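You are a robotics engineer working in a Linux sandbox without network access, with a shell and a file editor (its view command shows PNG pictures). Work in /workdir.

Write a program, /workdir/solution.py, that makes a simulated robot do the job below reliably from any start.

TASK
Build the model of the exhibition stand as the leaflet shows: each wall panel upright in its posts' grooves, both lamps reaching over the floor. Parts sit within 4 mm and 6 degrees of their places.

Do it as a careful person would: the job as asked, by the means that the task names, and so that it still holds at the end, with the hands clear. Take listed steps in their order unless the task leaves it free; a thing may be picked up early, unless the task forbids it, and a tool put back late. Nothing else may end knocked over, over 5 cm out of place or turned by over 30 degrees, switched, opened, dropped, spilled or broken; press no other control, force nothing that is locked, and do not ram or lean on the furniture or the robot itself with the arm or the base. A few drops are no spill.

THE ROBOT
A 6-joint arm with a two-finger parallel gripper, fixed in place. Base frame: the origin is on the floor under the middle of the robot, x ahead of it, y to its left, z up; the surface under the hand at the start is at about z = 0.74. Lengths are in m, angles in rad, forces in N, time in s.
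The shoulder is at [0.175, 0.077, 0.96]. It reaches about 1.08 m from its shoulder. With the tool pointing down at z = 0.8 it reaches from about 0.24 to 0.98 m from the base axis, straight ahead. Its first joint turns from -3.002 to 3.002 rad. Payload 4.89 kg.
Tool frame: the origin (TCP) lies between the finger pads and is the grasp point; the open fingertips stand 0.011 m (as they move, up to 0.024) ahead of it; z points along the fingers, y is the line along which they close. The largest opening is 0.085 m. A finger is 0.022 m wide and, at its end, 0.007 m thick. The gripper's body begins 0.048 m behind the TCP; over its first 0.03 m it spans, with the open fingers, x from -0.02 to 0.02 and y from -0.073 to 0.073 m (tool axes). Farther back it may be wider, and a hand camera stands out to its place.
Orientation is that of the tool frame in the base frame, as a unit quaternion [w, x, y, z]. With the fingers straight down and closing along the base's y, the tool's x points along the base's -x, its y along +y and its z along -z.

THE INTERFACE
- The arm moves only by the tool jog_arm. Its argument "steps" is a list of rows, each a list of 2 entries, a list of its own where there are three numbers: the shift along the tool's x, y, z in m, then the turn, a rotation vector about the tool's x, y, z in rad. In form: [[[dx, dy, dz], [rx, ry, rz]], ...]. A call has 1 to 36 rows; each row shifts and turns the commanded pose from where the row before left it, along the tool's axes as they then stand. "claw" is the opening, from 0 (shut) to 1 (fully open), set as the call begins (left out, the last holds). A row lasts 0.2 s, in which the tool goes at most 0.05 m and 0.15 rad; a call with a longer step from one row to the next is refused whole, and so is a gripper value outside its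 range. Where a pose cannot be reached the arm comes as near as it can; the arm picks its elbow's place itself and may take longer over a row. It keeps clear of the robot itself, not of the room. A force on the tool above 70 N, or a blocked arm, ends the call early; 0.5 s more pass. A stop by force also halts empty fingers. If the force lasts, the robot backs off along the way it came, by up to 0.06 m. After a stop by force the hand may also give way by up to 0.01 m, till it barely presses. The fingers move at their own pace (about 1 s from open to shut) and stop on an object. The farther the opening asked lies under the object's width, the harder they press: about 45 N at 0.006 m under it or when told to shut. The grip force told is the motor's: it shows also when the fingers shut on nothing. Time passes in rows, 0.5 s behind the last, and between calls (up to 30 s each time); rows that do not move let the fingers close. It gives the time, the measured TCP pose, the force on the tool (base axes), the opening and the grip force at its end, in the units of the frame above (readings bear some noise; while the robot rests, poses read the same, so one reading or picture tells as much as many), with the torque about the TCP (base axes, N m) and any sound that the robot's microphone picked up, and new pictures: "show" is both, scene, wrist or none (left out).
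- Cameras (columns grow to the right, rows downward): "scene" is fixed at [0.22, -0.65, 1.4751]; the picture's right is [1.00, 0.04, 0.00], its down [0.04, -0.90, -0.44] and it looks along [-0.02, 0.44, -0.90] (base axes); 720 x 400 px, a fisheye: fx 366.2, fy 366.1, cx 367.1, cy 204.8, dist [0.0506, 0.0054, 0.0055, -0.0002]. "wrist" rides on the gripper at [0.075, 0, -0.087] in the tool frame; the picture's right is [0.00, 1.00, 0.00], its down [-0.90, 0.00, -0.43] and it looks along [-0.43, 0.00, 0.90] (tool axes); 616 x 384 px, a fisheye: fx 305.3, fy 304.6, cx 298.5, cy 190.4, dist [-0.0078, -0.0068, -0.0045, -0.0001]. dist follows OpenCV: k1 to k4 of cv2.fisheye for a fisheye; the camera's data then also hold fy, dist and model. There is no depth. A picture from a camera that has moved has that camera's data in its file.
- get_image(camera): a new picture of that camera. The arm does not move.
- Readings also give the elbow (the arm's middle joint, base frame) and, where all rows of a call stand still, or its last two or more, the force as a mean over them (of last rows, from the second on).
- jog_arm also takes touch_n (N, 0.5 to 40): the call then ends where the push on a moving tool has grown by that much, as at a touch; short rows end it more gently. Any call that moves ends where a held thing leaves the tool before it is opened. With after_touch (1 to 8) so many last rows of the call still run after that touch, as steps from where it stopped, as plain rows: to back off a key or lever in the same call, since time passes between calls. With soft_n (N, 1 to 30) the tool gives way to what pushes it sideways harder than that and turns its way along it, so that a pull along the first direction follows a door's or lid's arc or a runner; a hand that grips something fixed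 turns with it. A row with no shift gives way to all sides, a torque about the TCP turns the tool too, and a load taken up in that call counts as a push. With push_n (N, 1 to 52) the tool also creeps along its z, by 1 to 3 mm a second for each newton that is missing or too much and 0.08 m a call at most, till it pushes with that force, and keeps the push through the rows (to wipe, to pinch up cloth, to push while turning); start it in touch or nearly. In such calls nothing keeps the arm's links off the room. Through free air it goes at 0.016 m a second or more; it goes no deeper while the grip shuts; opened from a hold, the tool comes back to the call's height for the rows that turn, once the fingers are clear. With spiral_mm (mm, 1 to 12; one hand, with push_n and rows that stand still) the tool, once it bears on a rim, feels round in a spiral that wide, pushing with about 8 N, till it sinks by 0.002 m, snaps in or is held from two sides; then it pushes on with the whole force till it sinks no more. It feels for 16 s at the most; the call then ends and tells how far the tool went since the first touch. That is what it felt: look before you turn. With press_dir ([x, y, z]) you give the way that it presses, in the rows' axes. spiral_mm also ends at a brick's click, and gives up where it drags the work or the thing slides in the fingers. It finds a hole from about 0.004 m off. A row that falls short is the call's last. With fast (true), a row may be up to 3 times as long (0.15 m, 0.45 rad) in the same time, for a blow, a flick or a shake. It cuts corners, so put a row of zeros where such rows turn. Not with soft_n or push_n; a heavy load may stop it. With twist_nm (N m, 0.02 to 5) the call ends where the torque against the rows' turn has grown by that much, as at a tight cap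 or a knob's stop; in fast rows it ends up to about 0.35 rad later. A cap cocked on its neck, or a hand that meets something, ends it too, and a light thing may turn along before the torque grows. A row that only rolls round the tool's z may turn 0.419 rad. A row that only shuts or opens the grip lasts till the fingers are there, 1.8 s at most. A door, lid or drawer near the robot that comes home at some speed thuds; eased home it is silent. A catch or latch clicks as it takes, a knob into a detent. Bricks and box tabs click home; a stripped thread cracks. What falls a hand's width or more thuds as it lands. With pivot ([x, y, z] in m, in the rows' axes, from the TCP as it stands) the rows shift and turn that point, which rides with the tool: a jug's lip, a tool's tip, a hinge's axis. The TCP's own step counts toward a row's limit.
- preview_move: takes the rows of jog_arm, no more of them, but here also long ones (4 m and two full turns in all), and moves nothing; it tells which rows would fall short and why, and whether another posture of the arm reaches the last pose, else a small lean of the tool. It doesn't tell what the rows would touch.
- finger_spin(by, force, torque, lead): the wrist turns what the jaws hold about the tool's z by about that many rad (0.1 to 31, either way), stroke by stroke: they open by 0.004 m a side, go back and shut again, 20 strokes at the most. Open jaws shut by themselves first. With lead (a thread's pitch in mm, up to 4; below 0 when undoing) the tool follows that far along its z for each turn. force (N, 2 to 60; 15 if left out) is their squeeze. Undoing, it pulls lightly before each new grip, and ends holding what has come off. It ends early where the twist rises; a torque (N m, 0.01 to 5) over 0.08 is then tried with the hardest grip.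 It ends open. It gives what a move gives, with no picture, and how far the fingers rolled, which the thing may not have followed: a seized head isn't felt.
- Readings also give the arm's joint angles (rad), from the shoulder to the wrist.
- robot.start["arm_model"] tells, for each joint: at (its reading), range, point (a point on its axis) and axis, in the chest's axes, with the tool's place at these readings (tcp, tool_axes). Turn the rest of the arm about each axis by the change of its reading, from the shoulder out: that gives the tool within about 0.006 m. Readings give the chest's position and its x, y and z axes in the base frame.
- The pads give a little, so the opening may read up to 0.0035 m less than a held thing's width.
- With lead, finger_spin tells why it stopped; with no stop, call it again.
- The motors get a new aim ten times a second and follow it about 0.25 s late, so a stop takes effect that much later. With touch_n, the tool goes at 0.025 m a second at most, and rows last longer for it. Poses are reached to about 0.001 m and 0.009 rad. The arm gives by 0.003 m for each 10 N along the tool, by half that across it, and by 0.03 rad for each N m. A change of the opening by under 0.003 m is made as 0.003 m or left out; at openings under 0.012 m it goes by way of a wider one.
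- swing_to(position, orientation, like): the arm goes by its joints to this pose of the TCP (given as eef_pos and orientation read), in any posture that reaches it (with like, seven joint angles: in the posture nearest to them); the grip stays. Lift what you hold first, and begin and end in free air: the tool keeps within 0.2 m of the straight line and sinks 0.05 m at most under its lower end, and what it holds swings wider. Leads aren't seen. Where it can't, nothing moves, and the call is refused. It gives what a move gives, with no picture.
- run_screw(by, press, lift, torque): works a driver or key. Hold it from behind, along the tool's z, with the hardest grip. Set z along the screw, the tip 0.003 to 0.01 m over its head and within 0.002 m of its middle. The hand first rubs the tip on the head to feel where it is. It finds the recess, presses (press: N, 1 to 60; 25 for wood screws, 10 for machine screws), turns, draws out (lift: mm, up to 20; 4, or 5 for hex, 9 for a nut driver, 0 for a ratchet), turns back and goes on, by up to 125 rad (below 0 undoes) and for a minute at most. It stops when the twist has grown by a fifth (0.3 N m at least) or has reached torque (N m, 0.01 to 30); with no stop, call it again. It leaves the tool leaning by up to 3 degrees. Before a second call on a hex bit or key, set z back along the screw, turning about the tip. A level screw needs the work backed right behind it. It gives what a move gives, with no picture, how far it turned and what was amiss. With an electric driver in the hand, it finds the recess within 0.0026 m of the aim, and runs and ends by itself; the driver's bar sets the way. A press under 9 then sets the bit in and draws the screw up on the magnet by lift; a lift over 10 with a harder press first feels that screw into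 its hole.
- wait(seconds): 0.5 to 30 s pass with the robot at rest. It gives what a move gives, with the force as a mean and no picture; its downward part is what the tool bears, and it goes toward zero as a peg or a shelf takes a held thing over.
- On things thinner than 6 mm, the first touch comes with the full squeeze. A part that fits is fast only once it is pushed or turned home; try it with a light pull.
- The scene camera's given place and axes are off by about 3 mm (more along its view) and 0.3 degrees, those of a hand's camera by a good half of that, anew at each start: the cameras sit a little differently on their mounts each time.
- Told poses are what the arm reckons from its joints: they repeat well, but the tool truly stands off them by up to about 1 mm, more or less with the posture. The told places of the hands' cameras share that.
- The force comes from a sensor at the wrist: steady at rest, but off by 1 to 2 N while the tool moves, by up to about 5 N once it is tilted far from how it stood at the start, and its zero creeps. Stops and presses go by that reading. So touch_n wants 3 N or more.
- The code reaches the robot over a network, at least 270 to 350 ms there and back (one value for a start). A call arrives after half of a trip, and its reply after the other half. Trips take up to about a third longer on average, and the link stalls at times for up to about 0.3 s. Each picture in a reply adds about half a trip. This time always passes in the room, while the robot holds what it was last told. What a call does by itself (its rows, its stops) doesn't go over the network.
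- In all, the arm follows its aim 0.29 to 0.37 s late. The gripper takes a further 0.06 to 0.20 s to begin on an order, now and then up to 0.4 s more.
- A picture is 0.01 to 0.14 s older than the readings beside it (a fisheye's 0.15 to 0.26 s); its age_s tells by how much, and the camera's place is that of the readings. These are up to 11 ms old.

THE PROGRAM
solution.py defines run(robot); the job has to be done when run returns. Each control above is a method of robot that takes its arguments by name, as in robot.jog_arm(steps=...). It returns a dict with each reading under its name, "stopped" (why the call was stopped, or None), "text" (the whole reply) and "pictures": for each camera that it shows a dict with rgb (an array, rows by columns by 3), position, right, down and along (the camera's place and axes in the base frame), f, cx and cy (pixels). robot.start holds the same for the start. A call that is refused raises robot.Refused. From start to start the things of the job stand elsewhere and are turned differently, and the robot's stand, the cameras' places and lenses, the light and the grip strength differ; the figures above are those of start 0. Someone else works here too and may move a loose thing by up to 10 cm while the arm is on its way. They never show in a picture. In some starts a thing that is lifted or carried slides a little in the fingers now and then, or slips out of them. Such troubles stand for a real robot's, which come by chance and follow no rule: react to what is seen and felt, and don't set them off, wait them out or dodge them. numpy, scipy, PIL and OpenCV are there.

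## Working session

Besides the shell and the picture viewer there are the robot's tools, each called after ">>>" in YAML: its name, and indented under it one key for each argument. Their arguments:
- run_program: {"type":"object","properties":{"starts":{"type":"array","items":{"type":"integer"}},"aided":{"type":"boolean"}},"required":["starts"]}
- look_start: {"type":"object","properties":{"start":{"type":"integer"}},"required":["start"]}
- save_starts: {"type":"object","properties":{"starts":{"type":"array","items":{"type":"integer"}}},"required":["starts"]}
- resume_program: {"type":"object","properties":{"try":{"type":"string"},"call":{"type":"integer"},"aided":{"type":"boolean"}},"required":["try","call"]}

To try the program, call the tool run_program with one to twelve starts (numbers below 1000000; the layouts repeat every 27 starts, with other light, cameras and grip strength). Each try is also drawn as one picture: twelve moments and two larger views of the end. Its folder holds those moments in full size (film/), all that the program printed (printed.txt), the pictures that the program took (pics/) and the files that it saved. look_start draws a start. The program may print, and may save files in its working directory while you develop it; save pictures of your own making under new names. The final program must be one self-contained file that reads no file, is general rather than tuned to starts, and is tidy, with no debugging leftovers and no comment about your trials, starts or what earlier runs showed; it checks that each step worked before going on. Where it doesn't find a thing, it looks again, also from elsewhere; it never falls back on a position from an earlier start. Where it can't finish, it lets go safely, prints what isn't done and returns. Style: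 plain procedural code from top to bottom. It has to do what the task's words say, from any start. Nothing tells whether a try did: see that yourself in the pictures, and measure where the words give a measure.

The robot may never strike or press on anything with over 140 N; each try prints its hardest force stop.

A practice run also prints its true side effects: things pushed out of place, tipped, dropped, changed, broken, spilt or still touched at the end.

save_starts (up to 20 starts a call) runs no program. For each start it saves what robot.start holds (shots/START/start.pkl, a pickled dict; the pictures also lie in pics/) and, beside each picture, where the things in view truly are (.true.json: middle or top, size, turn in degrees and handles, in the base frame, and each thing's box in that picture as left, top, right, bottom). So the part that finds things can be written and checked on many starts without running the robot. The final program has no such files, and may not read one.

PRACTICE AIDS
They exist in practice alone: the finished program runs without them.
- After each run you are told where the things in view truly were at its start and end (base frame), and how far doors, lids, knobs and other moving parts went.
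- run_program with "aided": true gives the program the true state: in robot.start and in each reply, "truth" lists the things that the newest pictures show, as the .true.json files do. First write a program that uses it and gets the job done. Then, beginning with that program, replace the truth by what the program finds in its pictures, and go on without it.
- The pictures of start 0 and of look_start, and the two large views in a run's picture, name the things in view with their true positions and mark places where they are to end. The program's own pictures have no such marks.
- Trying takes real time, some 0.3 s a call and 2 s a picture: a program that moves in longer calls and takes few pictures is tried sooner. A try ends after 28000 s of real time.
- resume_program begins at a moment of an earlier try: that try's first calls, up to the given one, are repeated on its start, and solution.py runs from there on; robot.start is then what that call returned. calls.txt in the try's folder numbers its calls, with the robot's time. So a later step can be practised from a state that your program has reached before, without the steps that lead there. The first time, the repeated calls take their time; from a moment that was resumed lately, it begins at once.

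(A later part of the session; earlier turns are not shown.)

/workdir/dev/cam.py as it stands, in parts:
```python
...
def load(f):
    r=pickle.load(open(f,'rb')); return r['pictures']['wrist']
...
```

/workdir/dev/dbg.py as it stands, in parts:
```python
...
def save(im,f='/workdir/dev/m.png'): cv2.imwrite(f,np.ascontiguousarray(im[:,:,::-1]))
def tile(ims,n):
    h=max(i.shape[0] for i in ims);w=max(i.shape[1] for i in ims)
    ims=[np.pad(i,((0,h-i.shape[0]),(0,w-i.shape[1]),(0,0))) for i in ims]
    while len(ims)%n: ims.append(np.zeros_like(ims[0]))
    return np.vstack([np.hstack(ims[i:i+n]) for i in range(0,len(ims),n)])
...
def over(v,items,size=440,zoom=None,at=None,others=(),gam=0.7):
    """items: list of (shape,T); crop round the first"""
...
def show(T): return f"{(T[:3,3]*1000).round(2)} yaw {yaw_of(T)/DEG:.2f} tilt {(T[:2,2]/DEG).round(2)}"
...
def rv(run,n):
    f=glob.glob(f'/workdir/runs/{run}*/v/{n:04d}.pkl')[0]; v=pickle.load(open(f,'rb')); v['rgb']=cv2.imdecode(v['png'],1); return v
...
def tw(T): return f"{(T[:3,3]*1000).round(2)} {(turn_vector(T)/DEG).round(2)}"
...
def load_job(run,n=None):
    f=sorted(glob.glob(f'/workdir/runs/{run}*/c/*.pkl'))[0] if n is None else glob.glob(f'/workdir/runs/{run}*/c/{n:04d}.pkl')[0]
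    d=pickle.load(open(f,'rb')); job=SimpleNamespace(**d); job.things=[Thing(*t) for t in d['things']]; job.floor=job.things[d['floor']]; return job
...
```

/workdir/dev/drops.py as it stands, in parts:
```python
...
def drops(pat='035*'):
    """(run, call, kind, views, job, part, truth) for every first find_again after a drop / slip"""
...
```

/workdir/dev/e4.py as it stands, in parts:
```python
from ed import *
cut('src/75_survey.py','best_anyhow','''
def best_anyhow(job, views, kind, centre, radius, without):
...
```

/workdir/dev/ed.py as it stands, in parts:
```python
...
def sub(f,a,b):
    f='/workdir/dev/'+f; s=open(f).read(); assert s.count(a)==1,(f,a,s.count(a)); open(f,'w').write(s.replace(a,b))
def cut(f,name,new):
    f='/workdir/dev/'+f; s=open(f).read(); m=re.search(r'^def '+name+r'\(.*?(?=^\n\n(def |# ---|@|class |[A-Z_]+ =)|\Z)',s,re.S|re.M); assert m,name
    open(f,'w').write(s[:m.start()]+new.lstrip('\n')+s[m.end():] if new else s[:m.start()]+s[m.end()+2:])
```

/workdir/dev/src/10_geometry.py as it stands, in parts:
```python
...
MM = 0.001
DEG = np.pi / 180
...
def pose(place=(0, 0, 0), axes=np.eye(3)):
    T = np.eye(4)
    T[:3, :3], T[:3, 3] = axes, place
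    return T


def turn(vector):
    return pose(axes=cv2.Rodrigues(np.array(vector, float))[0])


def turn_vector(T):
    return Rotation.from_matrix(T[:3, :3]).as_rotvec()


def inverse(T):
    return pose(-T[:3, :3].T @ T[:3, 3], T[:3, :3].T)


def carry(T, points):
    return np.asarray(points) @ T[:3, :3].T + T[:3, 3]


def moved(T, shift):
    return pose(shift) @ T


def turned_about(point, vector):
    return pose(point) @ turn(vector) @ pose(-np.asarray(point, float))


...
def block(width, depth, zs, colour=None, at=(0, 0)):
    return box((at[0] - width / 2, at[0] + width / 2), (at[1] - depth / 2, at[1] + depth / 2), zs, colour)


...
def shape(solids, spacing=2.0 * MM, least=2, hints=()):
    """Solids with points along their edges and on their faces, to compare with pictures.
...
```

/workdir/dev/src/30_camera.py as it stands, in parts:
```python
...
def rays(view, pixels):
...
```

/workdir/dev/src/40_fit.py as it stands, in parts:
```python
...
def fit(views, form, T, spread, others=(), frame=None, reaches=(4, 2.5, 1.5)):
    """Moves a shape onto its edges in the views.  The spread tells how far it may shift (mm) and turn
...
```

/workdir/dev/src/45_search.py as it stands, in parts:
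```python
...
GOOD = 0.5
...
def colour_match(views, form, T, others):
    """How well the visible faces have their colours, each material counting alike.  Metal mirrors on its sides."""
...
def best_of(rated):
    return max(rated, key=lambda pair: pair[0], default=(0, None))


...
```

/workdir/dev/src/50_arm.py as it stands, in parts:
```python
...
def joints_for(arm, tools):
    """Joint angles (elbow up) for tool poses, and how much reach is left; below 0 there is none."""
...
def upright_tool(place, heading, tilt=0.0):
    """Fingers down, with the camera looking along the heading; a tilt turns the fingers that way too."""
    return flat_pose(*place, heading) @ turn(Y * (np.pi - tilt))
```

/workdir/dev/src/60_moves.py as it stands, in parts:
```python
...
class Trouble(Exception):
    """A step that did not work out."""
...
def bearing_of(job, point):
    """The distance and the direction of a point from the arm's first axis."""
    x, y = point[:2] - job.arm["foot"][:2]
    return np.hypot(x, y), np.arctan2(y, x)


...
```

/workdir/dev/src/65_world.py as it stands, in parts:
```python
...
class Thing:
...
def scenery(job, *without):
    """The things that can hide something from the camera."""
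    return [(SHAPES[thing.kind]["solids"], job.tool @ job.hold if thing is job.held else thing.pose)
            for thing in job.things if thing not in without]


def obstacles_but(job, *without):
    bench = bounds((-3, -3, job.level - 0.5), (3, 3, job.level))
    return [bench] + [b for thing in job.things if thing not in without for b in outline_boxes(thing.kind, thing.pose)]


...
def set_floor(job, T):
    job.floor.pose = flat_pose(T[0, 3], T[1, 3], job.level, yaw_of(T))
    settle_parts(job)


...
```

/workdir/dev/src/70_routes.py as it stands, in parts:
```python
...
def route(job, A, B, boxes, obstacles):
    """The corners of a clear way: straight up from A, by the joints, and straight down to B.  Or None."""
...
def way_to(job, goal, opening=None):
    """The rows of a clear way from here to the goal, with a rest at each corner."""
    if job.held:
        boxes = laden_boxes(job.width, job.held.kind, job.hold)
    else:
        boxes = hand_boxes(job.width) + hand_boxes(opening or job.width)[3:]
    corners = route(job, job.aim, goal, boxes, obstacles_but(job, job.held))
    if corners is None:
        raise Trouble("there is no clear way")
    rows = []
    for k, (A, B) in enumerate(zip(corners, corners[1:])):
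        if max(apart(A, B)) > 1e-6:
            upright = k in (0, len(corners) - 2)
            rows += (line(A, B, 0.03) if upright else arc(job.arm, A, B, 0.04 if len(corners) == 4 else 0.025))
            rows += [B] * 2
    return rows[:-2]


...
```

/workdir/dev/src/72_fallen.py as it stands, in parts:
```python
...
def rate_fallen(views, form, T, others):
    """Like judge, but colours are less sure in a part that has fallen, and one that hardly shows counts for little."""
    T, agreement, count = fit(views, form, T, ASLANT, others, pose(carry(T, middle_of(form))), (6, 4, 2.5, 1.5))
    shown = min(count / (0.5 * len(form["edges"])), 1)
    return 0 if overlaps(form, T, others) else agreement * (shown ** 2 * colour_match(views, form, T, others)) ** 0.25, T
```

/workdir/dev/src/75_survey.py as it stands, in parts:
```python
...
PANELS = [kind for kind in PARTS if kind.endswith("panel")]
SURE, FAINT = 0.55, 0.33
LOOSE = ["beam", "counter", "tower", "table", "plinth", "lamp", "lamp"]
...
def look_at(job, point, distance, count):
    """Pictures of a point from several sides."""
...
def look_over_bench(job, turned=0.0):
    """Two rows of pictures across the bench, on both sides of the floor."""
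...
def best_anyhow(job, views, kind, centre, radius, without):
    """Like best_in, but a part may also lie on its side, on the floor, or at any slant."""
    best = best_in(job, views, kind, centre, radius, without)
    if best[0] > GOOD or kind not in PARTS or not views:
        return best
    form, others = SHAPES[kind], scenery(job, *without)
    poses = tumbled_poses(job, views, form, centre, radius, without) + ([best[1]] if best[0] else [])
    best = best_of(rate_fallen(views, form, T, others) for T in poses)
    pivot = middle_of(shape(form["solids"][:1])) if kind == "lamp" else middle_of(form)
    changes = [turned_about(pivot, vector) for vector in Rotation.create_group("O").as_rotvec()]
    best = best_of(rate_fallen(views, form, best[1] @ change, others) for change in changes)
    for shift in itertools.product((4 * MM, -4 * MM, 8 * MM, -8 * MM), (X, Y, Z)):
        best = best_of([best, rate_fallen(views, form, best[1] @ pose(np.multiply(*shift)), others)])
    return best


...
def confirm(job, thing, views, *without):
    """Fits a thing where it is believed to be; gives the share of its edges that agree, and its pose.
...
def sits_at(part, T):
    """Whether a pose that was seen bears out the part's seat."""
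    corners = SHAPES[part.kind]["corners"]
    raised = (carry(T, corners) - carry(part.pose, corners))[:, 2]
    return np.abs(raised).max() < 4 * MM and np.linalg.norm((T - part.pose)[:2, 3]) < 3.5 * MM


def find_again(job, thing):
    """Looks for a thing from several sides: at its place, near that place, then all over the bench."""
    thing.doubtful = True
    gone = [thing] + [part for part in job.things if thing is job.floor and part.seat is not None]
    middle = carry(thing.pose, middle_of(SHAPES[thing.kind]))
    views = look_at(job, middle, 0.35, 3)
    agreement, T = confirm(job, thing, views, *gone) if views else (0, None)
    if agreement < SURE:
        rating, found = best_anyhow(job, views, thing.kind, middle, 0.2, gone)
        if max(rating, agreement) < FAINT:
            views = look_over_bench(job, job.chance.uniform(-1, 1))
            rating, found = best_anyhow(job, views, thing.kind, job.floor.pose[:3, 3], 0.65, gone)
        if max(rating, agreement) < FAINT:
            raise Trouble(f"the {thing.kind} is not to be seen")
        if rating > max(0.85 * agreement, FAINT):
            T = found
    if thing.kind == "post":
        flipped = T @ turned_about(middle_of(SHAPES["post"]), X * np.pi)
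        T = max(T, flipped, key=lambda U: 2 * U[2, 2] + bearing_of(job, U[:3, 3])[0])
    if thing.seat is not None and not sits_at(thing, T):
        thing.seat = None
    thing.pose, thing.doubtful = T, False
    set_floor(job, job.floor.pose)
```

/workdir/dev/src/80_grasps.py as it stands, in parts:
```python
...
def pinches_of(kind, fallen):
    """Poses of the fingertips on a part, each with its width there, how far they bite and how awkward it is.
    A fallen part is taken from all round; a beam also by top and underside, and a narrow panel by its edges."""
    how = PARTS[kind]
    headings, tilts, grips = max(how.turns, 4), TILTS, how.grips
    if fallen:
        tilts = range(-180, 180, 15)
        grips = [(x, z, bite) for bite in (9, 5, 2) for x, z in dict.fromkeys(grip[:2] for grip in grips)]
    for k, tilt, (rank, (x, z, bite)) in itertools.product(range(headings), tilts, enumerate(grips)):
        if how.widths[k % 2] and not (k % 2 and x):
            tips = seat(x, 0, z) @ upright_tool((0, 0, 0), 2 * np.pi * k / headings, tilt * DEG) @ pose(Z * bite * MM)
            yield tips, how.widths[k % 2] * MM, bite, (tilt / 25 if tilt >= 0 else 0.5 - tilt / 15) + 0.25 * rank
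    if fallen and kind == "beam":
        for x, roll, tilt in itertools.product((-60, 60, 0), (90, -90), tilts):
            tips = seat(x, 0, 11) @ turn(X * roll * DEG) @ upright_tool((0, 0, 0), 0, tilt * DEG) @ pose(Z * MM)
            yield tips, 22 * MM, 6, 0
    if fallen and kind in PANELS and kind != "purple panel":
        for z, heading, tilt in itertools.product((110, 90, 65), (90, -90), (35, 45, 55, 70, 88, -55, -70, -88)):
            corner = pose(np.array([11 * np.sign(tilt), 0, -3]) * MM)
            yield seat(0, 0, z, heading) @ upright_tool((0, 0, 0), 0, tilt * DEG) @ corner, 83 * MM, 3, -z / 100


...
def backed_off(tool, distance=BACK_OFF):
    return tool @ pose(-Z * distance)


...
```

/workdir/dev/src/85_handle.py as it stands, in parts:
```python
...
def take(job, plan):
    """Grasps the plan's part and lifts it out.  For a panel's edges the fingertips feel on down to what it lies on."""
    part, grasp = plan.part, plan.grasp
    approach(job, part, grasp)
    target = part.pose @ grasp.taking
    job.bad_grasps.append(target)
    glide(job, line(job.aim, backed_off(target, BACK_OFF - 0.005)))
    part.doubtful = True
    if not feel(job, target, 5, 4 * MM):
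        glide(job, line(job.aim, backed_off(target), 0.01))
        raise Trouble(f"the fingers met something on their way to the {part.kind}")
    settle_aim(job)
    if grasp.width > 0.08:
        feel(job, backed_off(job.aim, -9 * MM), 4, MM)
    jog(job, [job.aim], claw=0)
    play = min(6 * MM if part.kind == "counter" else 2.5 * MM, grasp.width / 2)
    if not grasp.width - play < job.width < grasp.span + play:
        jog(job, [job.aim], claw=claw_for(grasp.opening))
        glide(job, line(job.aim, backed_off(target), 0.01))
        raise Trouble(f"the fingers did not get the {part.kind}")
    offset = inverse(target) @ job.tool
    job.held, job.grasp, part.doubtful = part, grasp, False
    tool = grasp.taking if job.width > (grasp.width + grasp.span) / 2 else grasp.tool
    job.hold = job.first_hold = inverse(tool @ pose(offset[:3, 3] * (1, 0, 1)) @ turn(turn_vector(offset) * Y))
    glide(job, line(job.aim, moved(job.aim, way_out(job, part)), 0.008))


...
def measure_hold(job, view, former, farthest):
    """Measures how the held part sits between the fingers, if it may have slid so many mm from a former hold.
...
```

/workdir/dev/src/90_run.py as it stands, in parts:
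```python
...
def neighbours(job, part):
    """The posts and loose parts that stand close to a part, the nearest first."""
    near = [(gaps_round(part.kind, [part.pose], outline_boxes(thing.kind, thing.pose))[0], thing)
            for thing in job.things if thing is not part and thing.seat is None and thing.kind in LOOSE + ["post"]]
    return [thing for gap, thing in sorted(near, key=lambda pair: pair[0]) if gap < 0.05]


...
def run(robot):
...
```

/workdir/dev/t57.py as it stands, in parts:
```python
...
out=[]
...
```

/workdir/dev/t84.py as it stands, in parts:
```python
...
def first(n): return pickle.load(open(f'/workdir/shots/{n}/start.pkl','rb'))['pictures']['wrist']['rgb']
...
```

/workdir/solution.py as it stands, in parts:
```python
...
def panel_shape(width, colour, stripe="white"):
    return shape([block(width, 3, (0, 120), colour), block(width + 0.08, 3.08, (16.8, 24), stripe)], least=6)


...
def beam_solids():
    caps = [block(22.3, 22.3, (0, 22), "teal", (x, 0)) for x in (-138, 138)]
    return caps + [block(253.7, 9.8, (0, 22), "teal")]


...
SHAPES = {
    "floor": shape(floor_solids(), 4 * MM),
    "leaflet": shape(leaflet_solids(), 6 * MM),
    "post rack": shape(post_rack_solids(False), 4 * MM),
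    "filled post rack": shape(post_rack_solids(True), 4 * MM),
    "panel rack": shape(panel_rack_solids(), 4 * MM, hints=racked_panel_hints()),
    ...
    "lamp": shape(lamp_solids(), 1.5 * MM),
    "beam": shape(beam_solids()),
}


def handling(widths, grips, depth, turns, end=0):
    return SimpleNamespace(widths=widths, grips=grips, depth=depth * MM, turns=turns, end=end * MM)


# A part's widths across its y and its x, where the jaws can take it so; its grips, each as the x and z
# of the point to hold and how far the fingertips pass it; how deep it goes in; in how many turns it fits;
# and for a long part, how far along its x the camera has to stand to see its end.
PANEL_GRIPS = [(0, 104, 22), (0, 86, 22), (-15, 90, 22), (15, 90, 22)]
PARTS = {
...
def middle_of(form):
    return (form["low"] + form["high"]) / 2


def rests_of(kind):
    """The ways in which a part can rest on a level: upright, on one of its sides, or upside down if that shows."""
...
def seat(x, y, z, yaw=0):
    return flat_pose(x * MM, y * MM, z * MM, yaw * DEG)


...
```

View /workdir/dev/m.png

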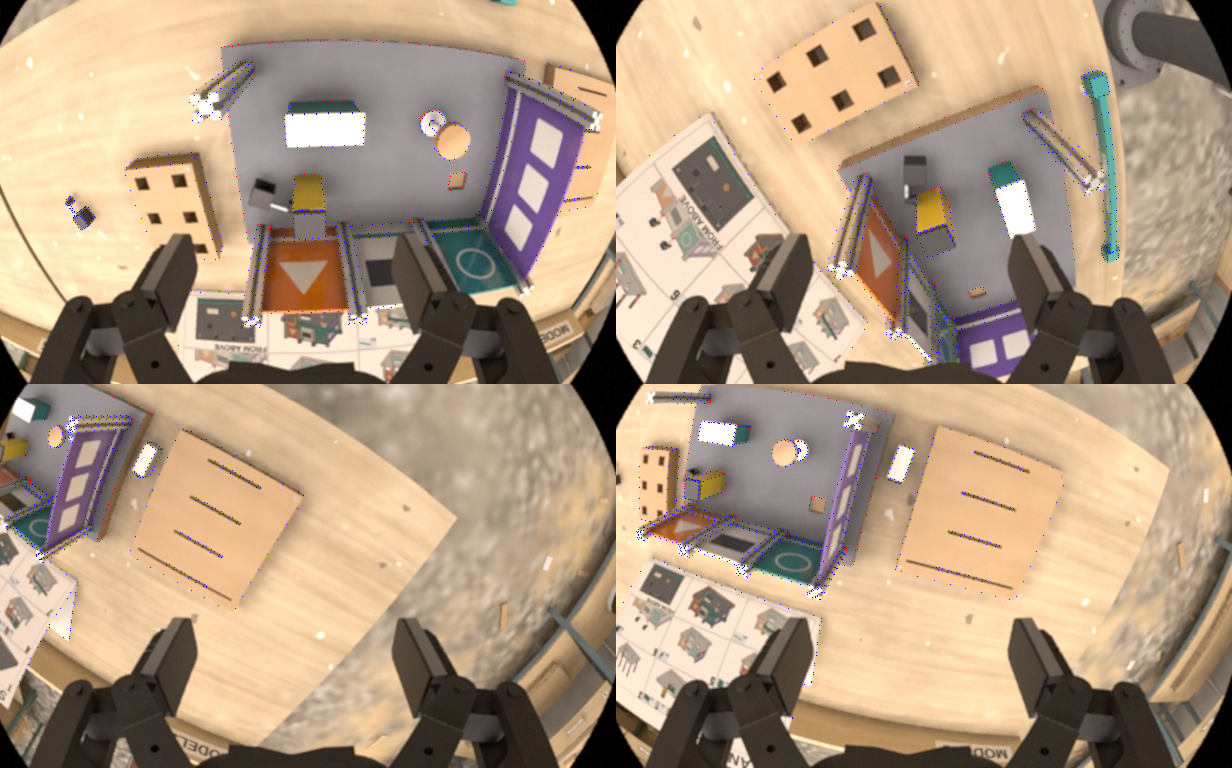

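```bash
cd /workdir/runs; for d in 036* 038*; do echo "$d $(grep -E 'POKE .* panel' $d/log.txt | awk '{printf "%s%s ", substr($3,1,1), ($5=="True"?"+":"-")}' | cut -c1-150)"; done;  awk -F'[][]' '$2>=424 && $2<=450 || $2>=600 && $2<=634' 038_start357/log.txt | cut -c1-150; awk '$1>=608 && $1<=620' 038_start357/jogs.txt | cut -c1-140
```

```text
036_start400 o+ o+ w+ t+ p+ 
036_start401 o+ w+ t+ p+ 
036_start402 t+ w+ o+ p+ 
036_start403 t+ w+ o+ p+ 
036_start404 t+ w+ o+ p+ 
036_start405 t+ w+ o+ p+ 
036_start406 t+ w+ o+ p+ 
036_start407 t+ w+ o+ p+ 
036_start408 t+ w+ o+ p+ 
036_start409 t+ w+ o+ p+ 
036_start410 t+ w+ o+ p+ 
036_start411 t+ w+ o+ p+ 
038_start354 w+ o- o+ p- p- p- p- p- p- p- p- p- p- p- p- p- p- p- p- p- p+ 
038_start355 t- t- t+ o- o+ o- o- o+ 
038_start356 w+ o+ 
038_start357 t- t- t+ t- t- t+ w- w- w- w- w- w- w+ o- o- o- o- o- o- o+ p+ 
[424]   floor True 0.8 [ 0.07 -0.33  0.17] [0.03 0.03 0.16]
[424]   confirm teal panel 1 0.72 [ 0.78  1.67 -0.13] [0.86 0.07 0.28]
[424] RECOVERED teal panel dropped at 330 calls 94
[424] ===== ['white panel'] held None doubt [] 2239 s
[425]   plan white panel 1.3 [ 0.   -0.   88.07] [-180.    0.    0.] 0.021
[426]   confirm white panel 1 0.8 [ 0.41  0.06 -0.89] [-0.01 -0.21 -0.82]
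[430]   took 2.8 [-0.94  0.    0.99] [-0.   -0.05  0.  ]
[433]   hold 0.83 [1.09 0.42 1.05] [0.05 1.67 0.17]
[433]   floor True 0.79 [-0.55 -0.46  0.23] [-0.04 -0.01 -0.1 ]
[433]   seat [ 0.13 -0.03 -0.  ] [0. 0. 0.]
[436]   steer 2 [-0.28 -0.28 -0.21] [-0.11 -0.3  -0.05]
[438]   hold 0.59 [-1.27  0.05  1.16] [-0.07  7.47  0.02]
[438]   POKE white panel False [  9.45  -0.56 129.64] [-0.25 -7.56 -0.05] [0.3, 0.6, 3.6]
[441]   hold 0.7 [ 9.81  0.07 35.71] [  0.06 -20.75  -0.06]
[441]   floor True 0.89 [ 0.35  0.14 -0.46] [0.02 0.01 0.15]
[441]   seat [ 0.17 -0.34 -0.  ] [0. 0. 0.]
[444]   steer 2 [ 0.13 -0.16  0.01] [-0.02 -0.09 -0.19]
[446]   hold 0.76 [ 0.16 -0.05  0.1 ] [0.   0.07 0.02]
[448]   POKE white panel False [ 3.65 -0.43 42.91] [-0.13  0.05  0.04] [-1.5, 2.5, -0.5]
[600]   plan orange panel 1.3 [ 0.   -0.   88.07] [-180.    0.    0.] 0.021
[601]   confirm orange panel 1 0.7 [-0.3  -0.15  0.32] [ 0.04 -0.02  0.11]
[605]   took 2.8 [ 0.7  -0.    0.66] [0.   0.05 0.  ]
[608]   hold 0.76 [-0.79  0.31 10.08] [0.13 2.   0.11]
[608]   floor True 0.89 [ 0.09  0.47 -0.45] [-0.   -0.03 -0.11]
[608]   seat [ 0.2  -0.41 -0.  ] [0. 0. 0.]
[612]   steer 3 [ 0.11 -0.46 -0.21] [-0.07 -0.    0.24]
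[614]   hold 0.81 [-0.14  0.04  0.13] [-0.1   0.03  0.03]
[616]   POKE orange panel False [ -0.75  -1.09 126.06] [-0.16  0.22  0.11] [0.3, 0.8, 1.2]
[624]   hold 0.78 [ 0.51 -0.   -0.97] [ 0.06 -0.29 -0.06]
[624]   floor True 0.86 [-0.43  0.43  0.44] [-0.02  0.04  0.02]
[624]   seat [ 0.42 -0.56 -0.  ] [0. 0. 0.]
[629]   steer 4 [ 0.03 -0.05  0.58] [0.11 0.04 0.14]
[631]   hold 0.81 [-0.04  0.02  0.23] [-0.09  0.08  0.03]
[633]   POKE orange panel False [ -1.5   -0.63 126.15] [0.03 0.22 0.11] [0.3, 1.1, 1.0]
608 4 {'show': 'wrist'} [0.6842, 0.5478, 1.0077] [0.4, 0.6, 0.5] [-0.08, 0.04, 0.0] 0.0028 
609 5 {'touch_n': 5} [0.6972, 0.5614, 1.0064] [0.2, 0.3, -0.1] [-0.05, 0.0, 0.0] 0.0028 
610 1 {} [0.6967, 0.5616, 0.9998] [0.2, 0.5, 0.2] [-0.07, 0.02, 0.01] 0.0028 
611 1 {} [0.6973, 0.56, 0.9999] [0.5, 0.8, 0.1] [-0.12, 0.06, 0.02] 0.0028 
612 1 {} [0.6975, 0.5612, 0.9998] [0.4, 0.5, -0.2] [-0.08, 0.05, 0.01] 0.0028 
613 7 {'touch_n': 4} [0.6976, 0.5611, 0.9936] [0.4, 0.4, 0.2] [-0.05, 0.07, -0.01] 0.0028 
614 4 {'show': 'wrist'} [0.6976, 0.5611, 0.9937] [0.5, 0.4, 0.1] [-0.06, 0.07, -0.01] 0.0028 
615 36 {'touch_n': 7} [0.698, 0.5612, 0.9912] [0.2, 0.8, 1.0] [-0.14, 0.03, -0.01] 0.0028 stopped in row 4: the force on the tool changed by
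616 36 {'touch_n': 8} [0.6981, 0.5612, 0.9912] [0.3, 0.8, 1.2] [-0.14, 0.02, -0.01] 0.0028 stopped in row 7: the force on the tool changed b
617 1 {} [0.6979, 0.5611, 0.9921] [0.4, 0.8, 0.2] [-0.13, 0.05, 0.0] 0.0028 
618 1 {} [0.6979, 0.561, 0.994] [0.4, 1.0, -0.4] [-0.13, 0.05, -0.02] 0.0028 
619 1 {} [0.6982, 0.5612, 0.9961] [0.2, 0.7, -0.6] [-0.13, 0.03, -0.01] 0.0028 
620 1 {} [0.6981, 0.5611, 0.9982] [0.4, 1.0, -0.6] [-0.15, 0.06, -0.02] 0.0028 
```

```bash
cd /workdir/dev; diff src_bak_036/20_parts.py src/20_parts.py; diff src_bak_036/60_moves.py src/60_moves.py;  diff src_bak_036/85_handle.py src/85_handle.py | head -120; grep -E "POKE teal|hold|seat|steer" ../runs/038_start355/log.txt | awk -F'[][]' '$2>=370 && $2<=420' | cut -c1-120
```

```text
7,8c7,8
< POST_RACK_HOLES = [(x, y) for y in (-50, 0, 50) for x in (-25, 25)]
< PANEL_RACK_SLOTS = [-90, -30, 30, 90]
---
> SLOTS = {"post rack": [(x, y) for y in (-50, 0, 50) for x in (-25, 25)],
>          "panel rack": [(0, y) for y in (-90, -30, 30, 90)]}
30c30
<     posts = [block(15.4, 15.4, (30, 158), "metal", at) for at in POST_RACK_HOLES if filled]
---
>     posts = [block(15.4, 15.4, (30, 158), "metal", at) for at in SLOTS["post rack"] if filled]
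34,35c34,35
< def panel_shape(width, colour):
<     return shape([block(width, 3, (0, 120), colour)], least=6)
---
> def panel_shape(width, colour, stripe="white"):
>     return shape([block(width, 3, (0, 120), colour), block(width + 0.08, 3.08, (16.8, 24), stripe)], least=6)
39c39
<     slots = [block(84, 4, (22, 22.04), None, (0, y)) for y in PANEL_RACK_SLOTS]
---
>     slots = [block(84, 4, (22, 22.04), None, at) for at in SLOTS["panel rack"]]
44c44
<     return [([block(83, 9, (22, 100), colour, (0, y)) for y in PANEL_RACK_SLOTS], False)
---
>     return [([block(83, 9, (22, 100), colour, at) for at in SLOTS["panel rack"]], False)
80c80
<     "white panel": panel_shape(83, "white"),
---
>     "white panel": panel_shape(83, "white", "jade"),
30c30
<         arrived = not job.reply["stopped"] and distance < 8 * MM and angle < 0.06
---
>         arrived = not job.reply["stopped"] and distance < (8 + 0.3 * options.get("touch_n", 0)) * MM and angle < 0.06
20c20
<         if part.kind == "post" and depth_in_rack(job, part.pose):
---
>         if part.kind == "post" and rack_round(job, part.pose):
34c34
<     """Grasps the plan's part and lifts it out."""
---
>     """Grasps the plan's part and lifts it out.  For a panel's edges the fingertips feel on down to what it lies on."""
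44a45,46
>     if grasp.width > 0.08:
>         feel(job, backed_off(job.aim, -9 * MM), 4, MM)
46c48
<     play = min(2.5 * MM, grasp.width / 2)
---
>     play = min(6 * MM if part.kind == "counter" else 2.5 * MM, grasp.width / 2)
84c86
<     Long parts swing there more readily than others."""
---
>     Long parts swing there more readily than others; one that is held by a thin rim may also tip across the jaws."""
91c93,94
<     job.hold = inverse(job.tool) @ T
---
>     tipped, better, _ = fit([view], form, T, (1, 0.5, 1, 3, 3, 0.1), others, pinch, (8, 6, 4, 2.5, 1.5))
>     job.hold = inverse(job.tool) @ (tipped if better > agreement + 0.15 else T)
133a137,147
> def measure_slot(job, view, goal):
>     """Where the rack's slot lies in this picture, if the goal is in one."""
>     rack = rack_round(job, goal)
>     if not rack:
>         return goal
>     within = inverse(rack.pose) @ goal
>     x, y = min(SLOTS[rack.kind], key=lambda at: np.linalg.norm(within[:2, 3] / MM - at))
>     T = fit([view], SHAPES[rack.kind], rack.pose, (2, 2, 0.5, 0.1, 0.1, 0.5), scenery(job, rack), pose(goal[:3, 3]))[0]
>     return T @ seat(x, y, 4, 90 * round(yaw_of(within) / DEG / 90))
> 
> 
273,274c287
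<         hover(job, goal, depth)
<         if try_to_seat(job, goal, depth, attempt):
---
>         if try_to_seat(job, measure_slot(job, hover(job, goal, depth), goal), depth, attempt):
[407]   hold 0.82 [-15.65   0.08 -39.96] [ 0.12 10.44  0.01]
[407]   seat [-0.28 -0.23  0.  ] [0. 0. 0.]
[411]   steer 3 [0.47 0.05 0.32] [-0.26 -0.21  0.06]
[413]   hold 0.7 [0.73 0.03 1.87] [-0.05  1.86  0.05]
[416]   POKE teal panel True [ 4.33  0.03 -2.62] [-0.34 -1.96  0.02] [0.2, -0.2, 0.3]
```

```bash
cd /workdir/dev; cat > t108.py <<'E'
"""hold of panels: plain shape against striped shape"""
from dbg import *
import dbg
plain={k:shape([block(175 if k[0]=='p' else 83,3,(0,120),'white')],least=6) for k in PANELS}; striped={k:SHAPES[k] for k in PANELS}
rows=[]
for f in sorted(glob.glob(f'/workdir/runs/{sys.argv[1]}/v/*.pkl')):
    v=pickle.load(open(f,'rb')); h=[k for k,T,h in v['things'] if h]
    if not h or h[0] not in PANELS: continue
    v['rgb']=cv2.imdecode(v['png'],1); k=h[0]; out=[]
    for S in (plain,striped):
        SHAPES[k]=S[k]
        things=[Thing(a,T) for a,T,_ in v['things']]
        job=SimpleNamespace(things=things,held=[t for t,(_,_,h) in zip(things,v['things']) if h][0],tool=v['tool'],width=v['opening'],hold=v['hold'])
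        a=measure_hold(job,v,v['hold'],45); out.append((a,job.hold))
    d=inverse(out[0][1])@out[1][1]; rows.append(np.r_[d[:3,3]*1e3,turn_vector(d)/DEG])
    if np.abs(d[:2,3]).max()>.0006: print(f.split('/')[-3][-3:],f[-8:-4],k[:3],round(out[0][0],2),round(out[1][0],2),tw(d),flush=True)
rows=np.array(rows); print(len(rows),'mean',rows.mean(0).round(2),'std',rows.std(0).round(2))
E
OMP_NUM_THREADS=1 python3 t108.py '036_start40[0-5]' > o1.txt & OMP_NUM_THREADS=1 python3 t108.py '038_start35[57]' > o2.txt; wait; cat o1.txt; tail -30 o2.txt
```

```text
400 0208 ora 0.89 0.79 [ 5.7   0.21 -3.02] [ 0.11 -3.18  0.05]
400 0224 ora 0.92 0.54 [ 3.18 -0.27  0.06] [-0.13  2.71 -0.03]
400 0229 ora 0.85 0.63 [ 5.59 -0.14 -0.09] [-0.06 -2.07  0.  ]
400 0244 whi 0.91 0.81 [ 3.84  0.04 -0.73] [ 0.02 -1.7   0.01]
400 0263 tea 0.92 0.76 [ 3.9   0.04 -0.18] [ 0.01 -1.6   0.01]
400 0269 tea 0.8 0.67 [ 5.42  0.17 -0.96] [ 0.08 -2.38  0.04]
400 0283 pur 0.86 0.68 [-2.13  0.   -0.69] [ 0.01  0.92 -0.02]
400 0288 pur 0.91 0.82 [-2.13  0.01 -0.41] [0.   0.89 0.01]
401 0303 ora 0.94 0.8 [ 3.4  -0.07  1.46] [-0.03 -1.15  0.  ]
401 0310 ora 0.86 0.76 [ 1.36 -0.04  0.54] [-0.02 -0.47  0.01]
401 0324 whi 0.93 0.82 [3.15 0.04 0.83] [ 0.02 -1.18  0.01]
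401 0343 tea 0.93 0.66 [ 3.41 -0.21  1.48] [-0.09 -1.15 -0.02]
401 0347 tea 0.83 0.69 [1.92 0.22 0.82] [ 0.1  -0.65  0.01]
401 0364 pur 0.9 0.74 [ 3.   -0.03 -6.52] [-0.   -1.91  0.02]
401 0369 pur 0.92 0.8 [ 1.99 -0.05 -3.02] [-0.   -1.12  0.03]
402 0259 ora 0.92 0.78 [-2.2   0.02  0.93] [0.   0.82 0.  ]
402 0273 pur 0.94 0.72 [-3.3  -0.08 -0.71] [-0.03  1.3  -0.01]
402 0277 pur 0.92 0.69 [-3.14  0.12 -3.09] [ 0.08  1.63 -0.03]
403 0209 tea 0.92 0.73 [3.42 0.04 1.51] [ 0.01 -1.17  0.02]
403 0214 tea 0.83 0.58 [2.04 0.09 0.89] [ 0.04 -0.7   0.02]
403 0228 whi 0.91 0.76 [-3.28  0.05 -0.87] [ 0.02  1.52 -0.  ]
403 0246 ora 0.9 0.73 [-3.06  0.04 -2.88] [0.   1.78 0.01]
403 0251 ora 0.87 0.62 [-5.24  0.31  2.36] [ 0.13  1.81 -0.01]
403 0265 pur 0.93 0.78 [-2.64  0.04 -2.38] [0.01 1.32 0.  ]
403 0270 pur 0.9 0.84 [-2.76  0.05 -0.63] [ 0.03  1.13 -0.02]
404 0350 tea 0.73 0.54 [5.8  0.32 1.77] [ 0.11 -1.08  0.06]
404 0369 whi 0.82 0.69 [ 2.98  0.06 -1.07] [ 0.02 -1.43  0.  ]
404 0389 ora 0.81 0.58 [ 2.25 -0.    0.95] [ 0.   -0.76 -0.01]
404 0409 pur 0.85 0.56 [  4.72   0.16 -36.22] [ 0.03 -2.16 -0.02]
405 0203 tea 0.94 0.79 [ 3.48 -0.01  1.5 ] [ 0.   -1.18 -0.  ]
405 0207 tea 0.84 0.71 [2.62 0.17 1.12] [ 0.08 -0.88 -0.  ]
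405 0221 whi 0.9 0.83 [ 3.25 -0.2   1.41] [-0.08 -1.11  0.02]
405 0245 ora 0.91 0.67 [3.28 0.09 1.39] [ 0.05 -1.14  0.  ]
405 0264 pur 0.9 0.71 [-5.52 -0.17 -5.34] [-0.07  2.82 -0.01]
50 mean [ 0.87  0.04 -0.99  0.02 -0.23  0.01] std [2.83 0.14 5.31 0.06 1.27 0.04]
357 0349 tea 0.86 0.73 [-13.72  -0.13  -0.73] [-0.09  4.99  0.04]
357 0360 tea 0.86 0.83 [ 4.33 -0.03 -0.89] [-0.04 -2.23  0.04]
357 0366 tea 0.78 0.71 [-12.36  -0.23  -0.62] [-0.15  4.64  0.07]
357 0380 tea 0.85 0.78 [ 3.29  0.07 -6.01] [ 0.   -2.74 -0.07]
357 0384 tea 0.8 0.73 [ 2.53  0.11 -0.77] [ 0.05 -1.19 -0.03]
357 0395 tea 0.86 0.82 [4.39 0.01 1.13] [ 0.01 -1.46 -0.05]
357 0406 tea 0.73 0.62 [ 1.52  0.   -0.14] [ 0.01 -0.63 -0.01]
357 0415 tea 0.94 0.84 [ 3.81  0.06 -0.25] [ 0.04 -1.58 -0.04]
357 0419 tea 0.83 0.7 [ 3.15  0.04 -0.13] [ 0.02 -1.29 -0.07]
357 0433 whi 0.91 0.83 [ 3.98 -0.03 -1.11] [-0.02 -2.04 -0.03]
357 0438 whi 0.83 0.59 [ 8.97  0.06 -0.38] [ 0.04 -7.12  0.  ]
357 0441 whi 0.91 0.85 [ 3.98 -0.03 -1.36] [-0.01 -1.9  -0.01]
357 0503 whi 0.82 0.79 [ 2.97  0.04 -0.82] [ 0.03 -1.37 -0.01]
357 0506 whi 0.87 0.83 [ 4.07 -0.02  0.1 ] [-0.01 -1.59 -0.01]
357 0513 whi 0.83 0.75 [ 5.6   0.04 -0.25] [ 0.02 -2.26 -0.05]
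357 0518 whi 0.88 0.86 [ 4.17 -0.01  0.67] [ 0.   -1.49 -0.01]
357 0524 whi 0.85 0.64 [9.   0.09 0.61] [ 0.05 -7.18  0.  ]
357 0527 whi 0.81 0.82 [ 4.   -0.02  0.2 ] [-0.   -1.54  0.02]
357 0532 whi 0.67 0.75 [-0.75  0.01 -0.24] [ 0.01  0.36 -0.01]
357 0608 ora 0.9 0.76 [ 2.95  0.06 -6.83] [-0.01 -2.66  0.01]
357 0624 ora 0.85 0.77 [ 3.87 -0.06 -0.91] [-0.02 -1.76 -0.02]
357 0641 ora 0.92 0.81 [ 3.78  0.   -0.83] [ 0.01 -1.71 -0.04]
357 0655 ora 0.92 0.65 [5.85 0.16 0.07] [ 0.09 -2.35 -0.05]
357 0660 ora 0.81 0.76 [ 2.49 -0.1   0.01] [-0.04 -1.   -0.03]
357 0670 ora 0.86 0.75 [ 3.67 -0.   -0.15] [ 0.02 -1.53 -0.04]
357 0685 ora 0.89 0.79 [ 3.69 -0.1  -0.89] [-0.04 -1.69 -0.03]
357 0701 ora 0.91 0.79 [3.66 0.09 0.  ] [ 0.06 -1.5  -0.04]
357 0707 ora 0.83 0.78 [ 2.18 -0.04  0.02] [-0.01 -0.88 -0.04]
357 0728 pur 0.75 0.57 [ 7.48  0.24 -1.3 ] [ 0.12 -2.53 -0.06]
57 mean [ 1.86  0.01 -0.37  0.   -1.06 -0.01] std [3.87 0.08 2.1  0.04 1.99 0.03]
```

```bash
cd /workdir/dev; cp -r src src_bak_038; cat ed.py; cat > e_.py <<'E'
from ed import *
sub('20_parts','''def panel_shape(width, colour, stripe="white"):
    return shape([block(width, 3, (0, 120), colour), block(width + 0.08, 3.08, (16.8, 24), stripe)], least=6)
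''','''def panel_shape(width, colour, stripe=None):
    band = [block(width + 0.08, 3.08, (16.8, 24), stripe)] if stripe else []
    return shape([block(width, 3, (0, 120), colour)] + band, least=6)
''')
sub('20_parts','panel_shape(83, "white", "jade"),','panel_shape(83, "white"),')
sub('20_parts','''    "beam": shape(beam_solids()),
}
''','''    "beam": shape(beam_solids()),
}
# The same with the stripes and sockets that tell which way up a fallen part lies.
MARKED = {
    **SHAPES,
    "teal panel": panel_shape(83, "jade", "white"),
    "white panel": panel_shape(83, "white", "jade"),
    "orange panel": panel_shape(83, "orange", "white"),
    "purple panel": panel_shape(175, "purple", "white"),
    "beam": shape(beam_solids() + [block(16, 16, (-0.04, 0), None, (x, 0)) for x in (-138, 138)]),
}
''')
sub('75_survey','form, others = SHAPES[kind], scenery(job, *without)\n    poses = tumbled','form, others = MARKED[kind], scenery(job, *without)\n    poses = tumbled')
sub('75_survey','''    if thing.kind == "post":
        flipped = T @ turned_about(middle_of(SHAPES["post"]), X * np.pi)
        T = max(T, flipped, key=lambda U: 2 * U[2, 2] + bearing_of(job, U[:3, 3])[0])
    if thing.seat''','''    T = right_way_round(job, thing, T, views)
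    if thing.seat''')
sub('75_survey','''def find_again(job, thing):''','''def right_way_round(job, thing, T, views):
    """A post is the same at both ends, so the handier one counts as its top.  The beam's sockets tell its underside."""
    form = MARKED[thing.kind]
    both = T, T @ turned_about(middle_of(form), X * np.pi)
    if thing.kind == "post":
        return max(both, key=lambda U: 2 * U[2, 2] + bearing_of(job, U[:3, 3])[0])
    if thing.kind == "beam" and views:
        return max(both, key=lambda U: np.prod(fit(views, form, U, [0.3] * 6, scenery(job, thing))[1:]))
    return T


def find_again(job, thing):''')
sub('70_routes','''    """The rows of a clear way from here to the goal, with a rest at each corner."""''','''    """The rows of a clear way from here to the goal, with a rest at each corner.  An empty hand may back out first."""''')
sub('70_routes','''    corners = route(job, job.aim, goal, boxes, obstacles_but(job, job.held))
    if corners is None:
        raise Trouble("there is no clear way")
    rows = []
''','''    rows, corners = [], route(job, job.aim, goal, boxes, obstacles_but(job, job.held))
    if corners is None and not job.held:
        rows, corners = [backed_off(job.aim, 0.045)] * 3, route(job, backed_off(job.aim, 0.045), goal, boxes, obstacles_but(job))
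    if corners is None:
        raise Trouble("there is no clear way")
''')
sub('85_handle','''    job.bad_grasps.append(target)
''','''    job.bad_grasps.append(target)
    if joints_for(job.arm, target)[1][0] <= 0:
        raise Trouble(f"the {part.kind} stands farther off than it seemed")
''')
sub('80_grasps','''    if fallen and kind == "beam":
        for x, roll, tilt in itertools.product((-60, 60, 0), (90, -90), tilts):
            tips = seat(x, 0, 11) @ turn(X * roll * DEG) @ upright_tool((0, 0, 0), 0, tilt * DEG) @ pose(Z * MM)
            yield tips, 22 * MM, 6, 0
''','''    if fallen and kind in LOOSE:
        height = SHAPES[kind]["high"][2]
        for x, roll, tilt in itertools.product((0, -60, 60) if kind == "beam" else [0], (90, -90), tilts):
            across = pose((x * MM, 0, height / 2)) @ turn(X * roll * DEG)
            yield across @ upright_tool((0, 0, 0), 0, tilt * DEG) @ pose(Z * MM), height, 6, abs(x) / 100
''')
sub('80_grasps','''    A fallen part is taken from all round; a beam also by top and underside, and a narrow panel by its edges."""''','''    A fallen part is taken from all round; a low one also by top and underside, and a narrow panel by its edges."""''')
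sub('90_run','''    """The posts and loose parts that stand close to a part, the nearest first."""''','''    """The posts and loose parts that stand close to a part for their height, the nearest first."""''')
sub('90_run','''if gap < 0.05]''','''if gap < 0.035 + 0.4 * SHAPES[thing.kind]["high"][2]]''')
E
python3 e_.py; cat > t109.py <<'E'
"""beam: which way up"""
from dbg import *
def test(run,ns,name):
    V=[rv(run,n) for n in ns]; th=[Thing(k,T) for k,T,h in V[-1]['things']]; job=SimpleNamespace(things=th,held=None)
    b=[t for t in th if t.kind=='beam'][0]
    if name!='seated': b.pose=[t for t in load_job(run,ns[-1]).things if t.kind=='beam'][0].pose
    T=confirm(job,b,V)[1]; form=MARKED['beam']
    r=[fit(V,form,U,[.3]*6,scenery(job,b))[1:] for U in (T,T@turned_about(middle_of(form),X*np.pi))]
    print(run[-3:],name,[(round(a,2),int(c)) for a,c in r],'ratio kept/flipped',round(np.prod(r[0])/np.prod(r[1]),2))
test('038_start357',[792,793,794],'upside down')
test('037_start402',[321,322,323],'side (kept is right)')
for d in sorted(glob.glob('/workdir/runs/036*')):
    if '402' not in d: test(d.split('/')[-1],[int(f[-8:-4]) for f in sorted(glob.glob(d+'/v/*.pkl'))[-3:]],'seated')
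E
OMP_NUM_THREADS=1 python3 t109.py
```

```text
import re
def sub(f,a,b):
    f='/workdir/dev/'+f; s=open(f).read(); assert s.count(a)==1,(f,a,s.count(a)); open(f,'w').write(s.replace(a,b))
def cut(f,name,new):
    f='/workdir/dev/'+f; s=open(f).read(); m=re.search(r'^def '+name+r'\(.*?(?=^\n\n(def |# ---|@|class |[A-Z_]+ =)|\Z)',s,re.S|re.M); assert m,name
    open(f,'w').write(s[:m.start()]+new.lstrip('\n')+s[m.end():] if new else s[:m.start()]+s[m.end()+2:])Traceback (most recent call last):
  File "/workdir/dev/e_.py", line 2, in <module>
    sub('20_parts','''def panel_shape(width, colour, stripe="white"):
    ~~~^^^^^^^^^^^^^^^^^^^^^^^^^^^^^^^^^^^^^^^^^^^^^^^^^^^^^^^^^^^^^^
        return shape([block(width, 3, (0, 120), colour), block(width + 0.08, 3.08, (16.8, 24), stripe)], least=6)
        ^^^^^^^^^^^^^^^^^^^^^^^^^^^^^^^^^^^^^^^^^^^^^^^^^^^^^^^^^^^^^^^^^^^^^^^^^^^^^^^^^^^^^^^^^^^^^^^^^^^^^^^^^
    ...<2 lines>...
        return shape([block(width, 3, (0, 120), colour)] + band, least=6)
        ^^^^^^^^^^^^^^^^^^^^^^^^^^^^^^^^^^^^^^^^^^^^^^^^^^^^^^^^^^^^^^^^^
    ''')
    ^^^^
  File "/workdir/dev/ed.py", line 3, in sub
    f='/workdir/dev/'+f; s=open(f).read(); assert s.count(a)==1,(f,a,s.count(a)); open(f,'w').write(s.replace(a,b))
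                           ~~~~^^^
FileNotFoundError: [Errno 2] No such file or directory: '/workdir/dev/20_parts'
Traceback (most recent call last):
  File "/workdir/dev/t109.py", line 10, in <module>
    test('038_start357',[792,793,794],'upside down')
    ~~~~^^^^^^^^^^^^^^^^^^^^^^^^^^^^^^^^^^^^^^^^^^^^
  File "/workdir/dev/t109.py", line 7, in test
    T=confirm(job,b,V)[1]; form=MARKED['beam']
                                ^^^^^^
NameError: name 'MARKED' is not defined
```

```bash
cd /workdir/dev; sed -i -E "s/^sub\('([0-9]+_[a-z]+)'/sub('src\/\1.py'/" e_.py; python3 e_.py && OMP_NUM_THREADS=1 python3 t109.py
```

```text
357 upside down [(np.float64(0.69), 508), (np.float64(0.72), 661)] ratio kept/flipped 0.73
402 side (kept is right) [(np.float64(0.86), 787), (np.float64(0.77), 782)] ratio kept/flipped 1.13
400 seated [(np.float64(0.8), 739), (np.float64(0.63), 749)] ratio kept/flipped 1.26
401 seated [(np.float64(0.78), 716), (np.float64(0.61), 724)] ratio kept/flipped 1.27
403 seated [(np.float64(0.78), 711), (np.float64(0.6), 709)] ratio kept/flipped 1.3
404 seated [(np.float64(0.79), 667), (np.float64(0.61), 671)] ratio kept/flipped 1.29
405 seated [(np.float64(0.76), 692), (np.float64(0.58), 692)] ratio kept/flipped 1.3
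406 seated [(np.float64(0.81), 755), (np.float64(0.64), 764)] ratio kept/flipped 1.26
407 seated [(np.float64(0.87), 764), (np.float64(0.67), 768)] ratio kept/flipped 1.28
408 seated [(np.float64(0.79), 725), (np.float64(0.62), 730)] ratio kept/flipped 1.28
409 seated [(np.float64(0.77), 712), (np.float64(0.6), 719)] ratio kept/flipped 1.27
410 seated [(np.float64(0.82), 731), (np.float64(0.64), 744)] ratio kept/flipped 1.26
411 seated [(np.float64(0.8), 746), (np.float64(0.62), 746)] ratio kept/flipped 1.29
```

```bash
cd /workdir/dev; sed -i "s/^    if kind=='post': T=max.*/    T=right_way_round(job,part,T,views)/" t102.py; (OMP_NUM_THREADS=1 timeout 550 python3 t102.py 0 1 '038*' 354:70: 357:85: 357:791: > o1.txt 2>&1 &) ; cat > t110.py <<'E'
from dbg import *
from drops import drops
import time
run,n,kind,views,job,part,tr=[c for c in drops('038_start357') if c[1]==743][0]
c=carry(part.pose,middle_of(SHAPES[kind])); print(c)
for seed in range(3):
    job.chance=np.random.default_rng(seed); t=time.time()
    r,T=best_anyhow(job,views,kind,c,0.2,[part]); print(round(r,2),show(T),T[2,:3].round(2),round(time.time()-t))
# by hand: where the lamp is
v=views[0]; d=rays(v,np.array([[264.,192.]]))[0]; e=v['eye'][:3,3]; p=e+d*(job.level+.039-e[2])/d[2]; print(p)
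best=[]
for rest in rests_of('lamp'):
    for yaw in range(0,360,20):
        U=turn(Z*yaw*DEG)@rest; U=moved(U,p-carry(U,[0,0,.011]))
        best.append(rate_fallen(views,SHAPES['lamp'],U,scenery(job,part)))
r,T=best_of(best); print('by hand',round(r,2),show(T),T[2,:3].round(2),fit(views,SHAPES['lamp'],T,[1]*6,scenery(job,part))[1:],colour_match(views,SHAPES['lamp'],T,scenery(job,part)))
pickle.dump((r,T),open(f'cache/found_{run}_{n}.pkl','wb'))
save(tile([over(v,[(SHAPES['lamp'],T)],size=330) for v in views],3))
E
OMP_NUM_THREADS=1 python3 t110.py; sleep 100; cat o1.txt
```

```text
[0.6704 0.5299 0.751 ]
0.22 [647.01 644.14 760.43] yaw -143.12 tilt [-14.29 -35.92] [-0.62 -0.28  0.74] 18
0.61 [675.44 488.8  778.97] yaw -118.30 tilt [54.23 18.44] [ 1.   -0.02  0.02] 18
0.19 [653.23 606.17 780.08] yaw -18.54 tilt [18.36 45.58] [-0.1  -0.85  0.51] 19
[0.6826 0.4931 0.779 ]
by hand 0.63 [675.46 488.8  778.96] yaw -129.03 tilt [54.27 18.33] [ 1.   -0.01  0.02] (np.float64(0.7950819672131147), np.int64(291)) 0.346943503902305
```

View /workdir/dev/m.png

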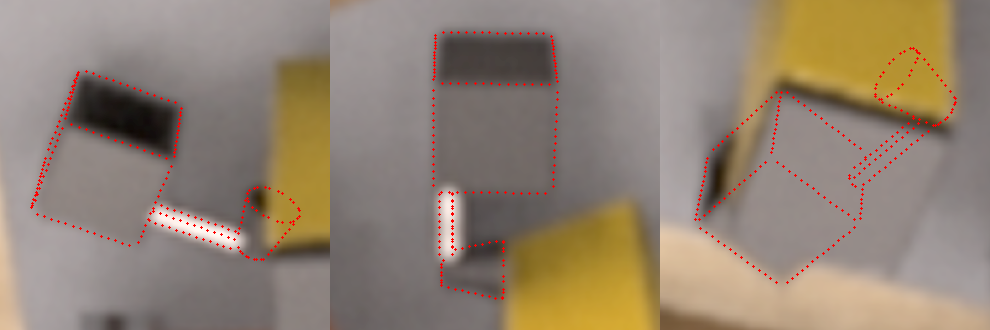

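```bash
cd /workdir/dev; cat > e_.py <<'E'
from ed import *
cut('src/75_survey.py','find_again','''
def best_near(job, views, kind, centre, without):
    """Like best_anyhow; where that gives little, the centre's close surroundings are searched more densely."""
    best = best_anyhow(job, views, kind, centre, 0.2, without)
    return best if best[0] > GOOD else best_of([best, best_anyhow(job, views, kind, centre, 0.08, without)])


def find_again(job, thing):
    """Looks for a thing from several sides: at its place and near it, then where views of the whole bench suggest."""
    thing.doubtful = True
    gone = [thing] + [part for part in job.things if thing is job.floor and part.seat is not None]
    middle = middle_of(SHAPES[thing.kind])
    views = look_at(job, carry(thing.pose, middle), 0.35, 3)
    agreement, T = confirm(job, thing, views, *gone) if views else (0, None)
    if agreement < SURE:
        rating, found = best_near(job, views, thing.kind, carry(thing.pose, middle), gone)
        if max(rating, agreement) < FAINT:
            views = look_over_bench(job, job.chance.uniform(-1, 1))
            rating, found = best_anyhow(job, views, thing.kind, job.floor.pose[:3, 3], 0.65, gone)
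            if rating:
                views = look_at(job, carry(found, middle), 0.35, 3)
                rating, found = best_near(job, views, thing.kind, carry(found, middle), gone)
        if max(rating, agreement) < FAINT:
            raise Trouble(f"the {thing.kind} is not to be seen")
        if rating > max(0.85 * agreement, FAINT):
            T = found
    T = right_way_round(job, thing, T, views)
    if thing.seat is not None and not sits_at(thing, T):
        thing.seat = None
    thing.pose, thing.doubtful = T, False
    set_floor(job, job.floor.pose)
''')
E
python3 e_.py; sed -i 's/r,T=best_anyhow(job,views,kind,c,0.2,\[part\])/r,T=best_near(job,views,kind,c,[part])/; s/range(3):/range(4):/' t110.py; OMP_NUM_THREADS=1 python3 t110.py | head -6; cat o1.txt
```

```text
[0.6704 0.5299 0.751 ]
0.61 [675.43 488.8  778.97] yaw -118.33 tilt [54.24 18.44] [ 1.   -0.02  0.02] 35
0.61 [675.44 488.8  778.97] yaw -118.30 tilt [54.23 18.44] [ 1.   -0.02  0.02] 19
0.61 [675.44 488.79 778.97] yaw -119.31 tilt [54.24 18.43] [ 1.   -0.02  0.02] 35
0.61 [675.44 488.8  778.97] yaw -118.21 tilt [54.23 18.44] [ 1.   -0.02  0.02] 36
[0.6826 0.4931 0.779 ]
```

```bash
cd /workdir/dev; sleep 120; cat o1.txt; ps aux | grep t102 | head -3
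```

```text
agent    16325  0.0  0.0   7696  3228 ?        S    16:41   0:00 timeout 550 python3 t102.py 0 1 038* 354:70: 357:85: 357:791:
agent    16376  0.0  0.0   4320  2652 ?        S    16:49   0:00 grep t102
```

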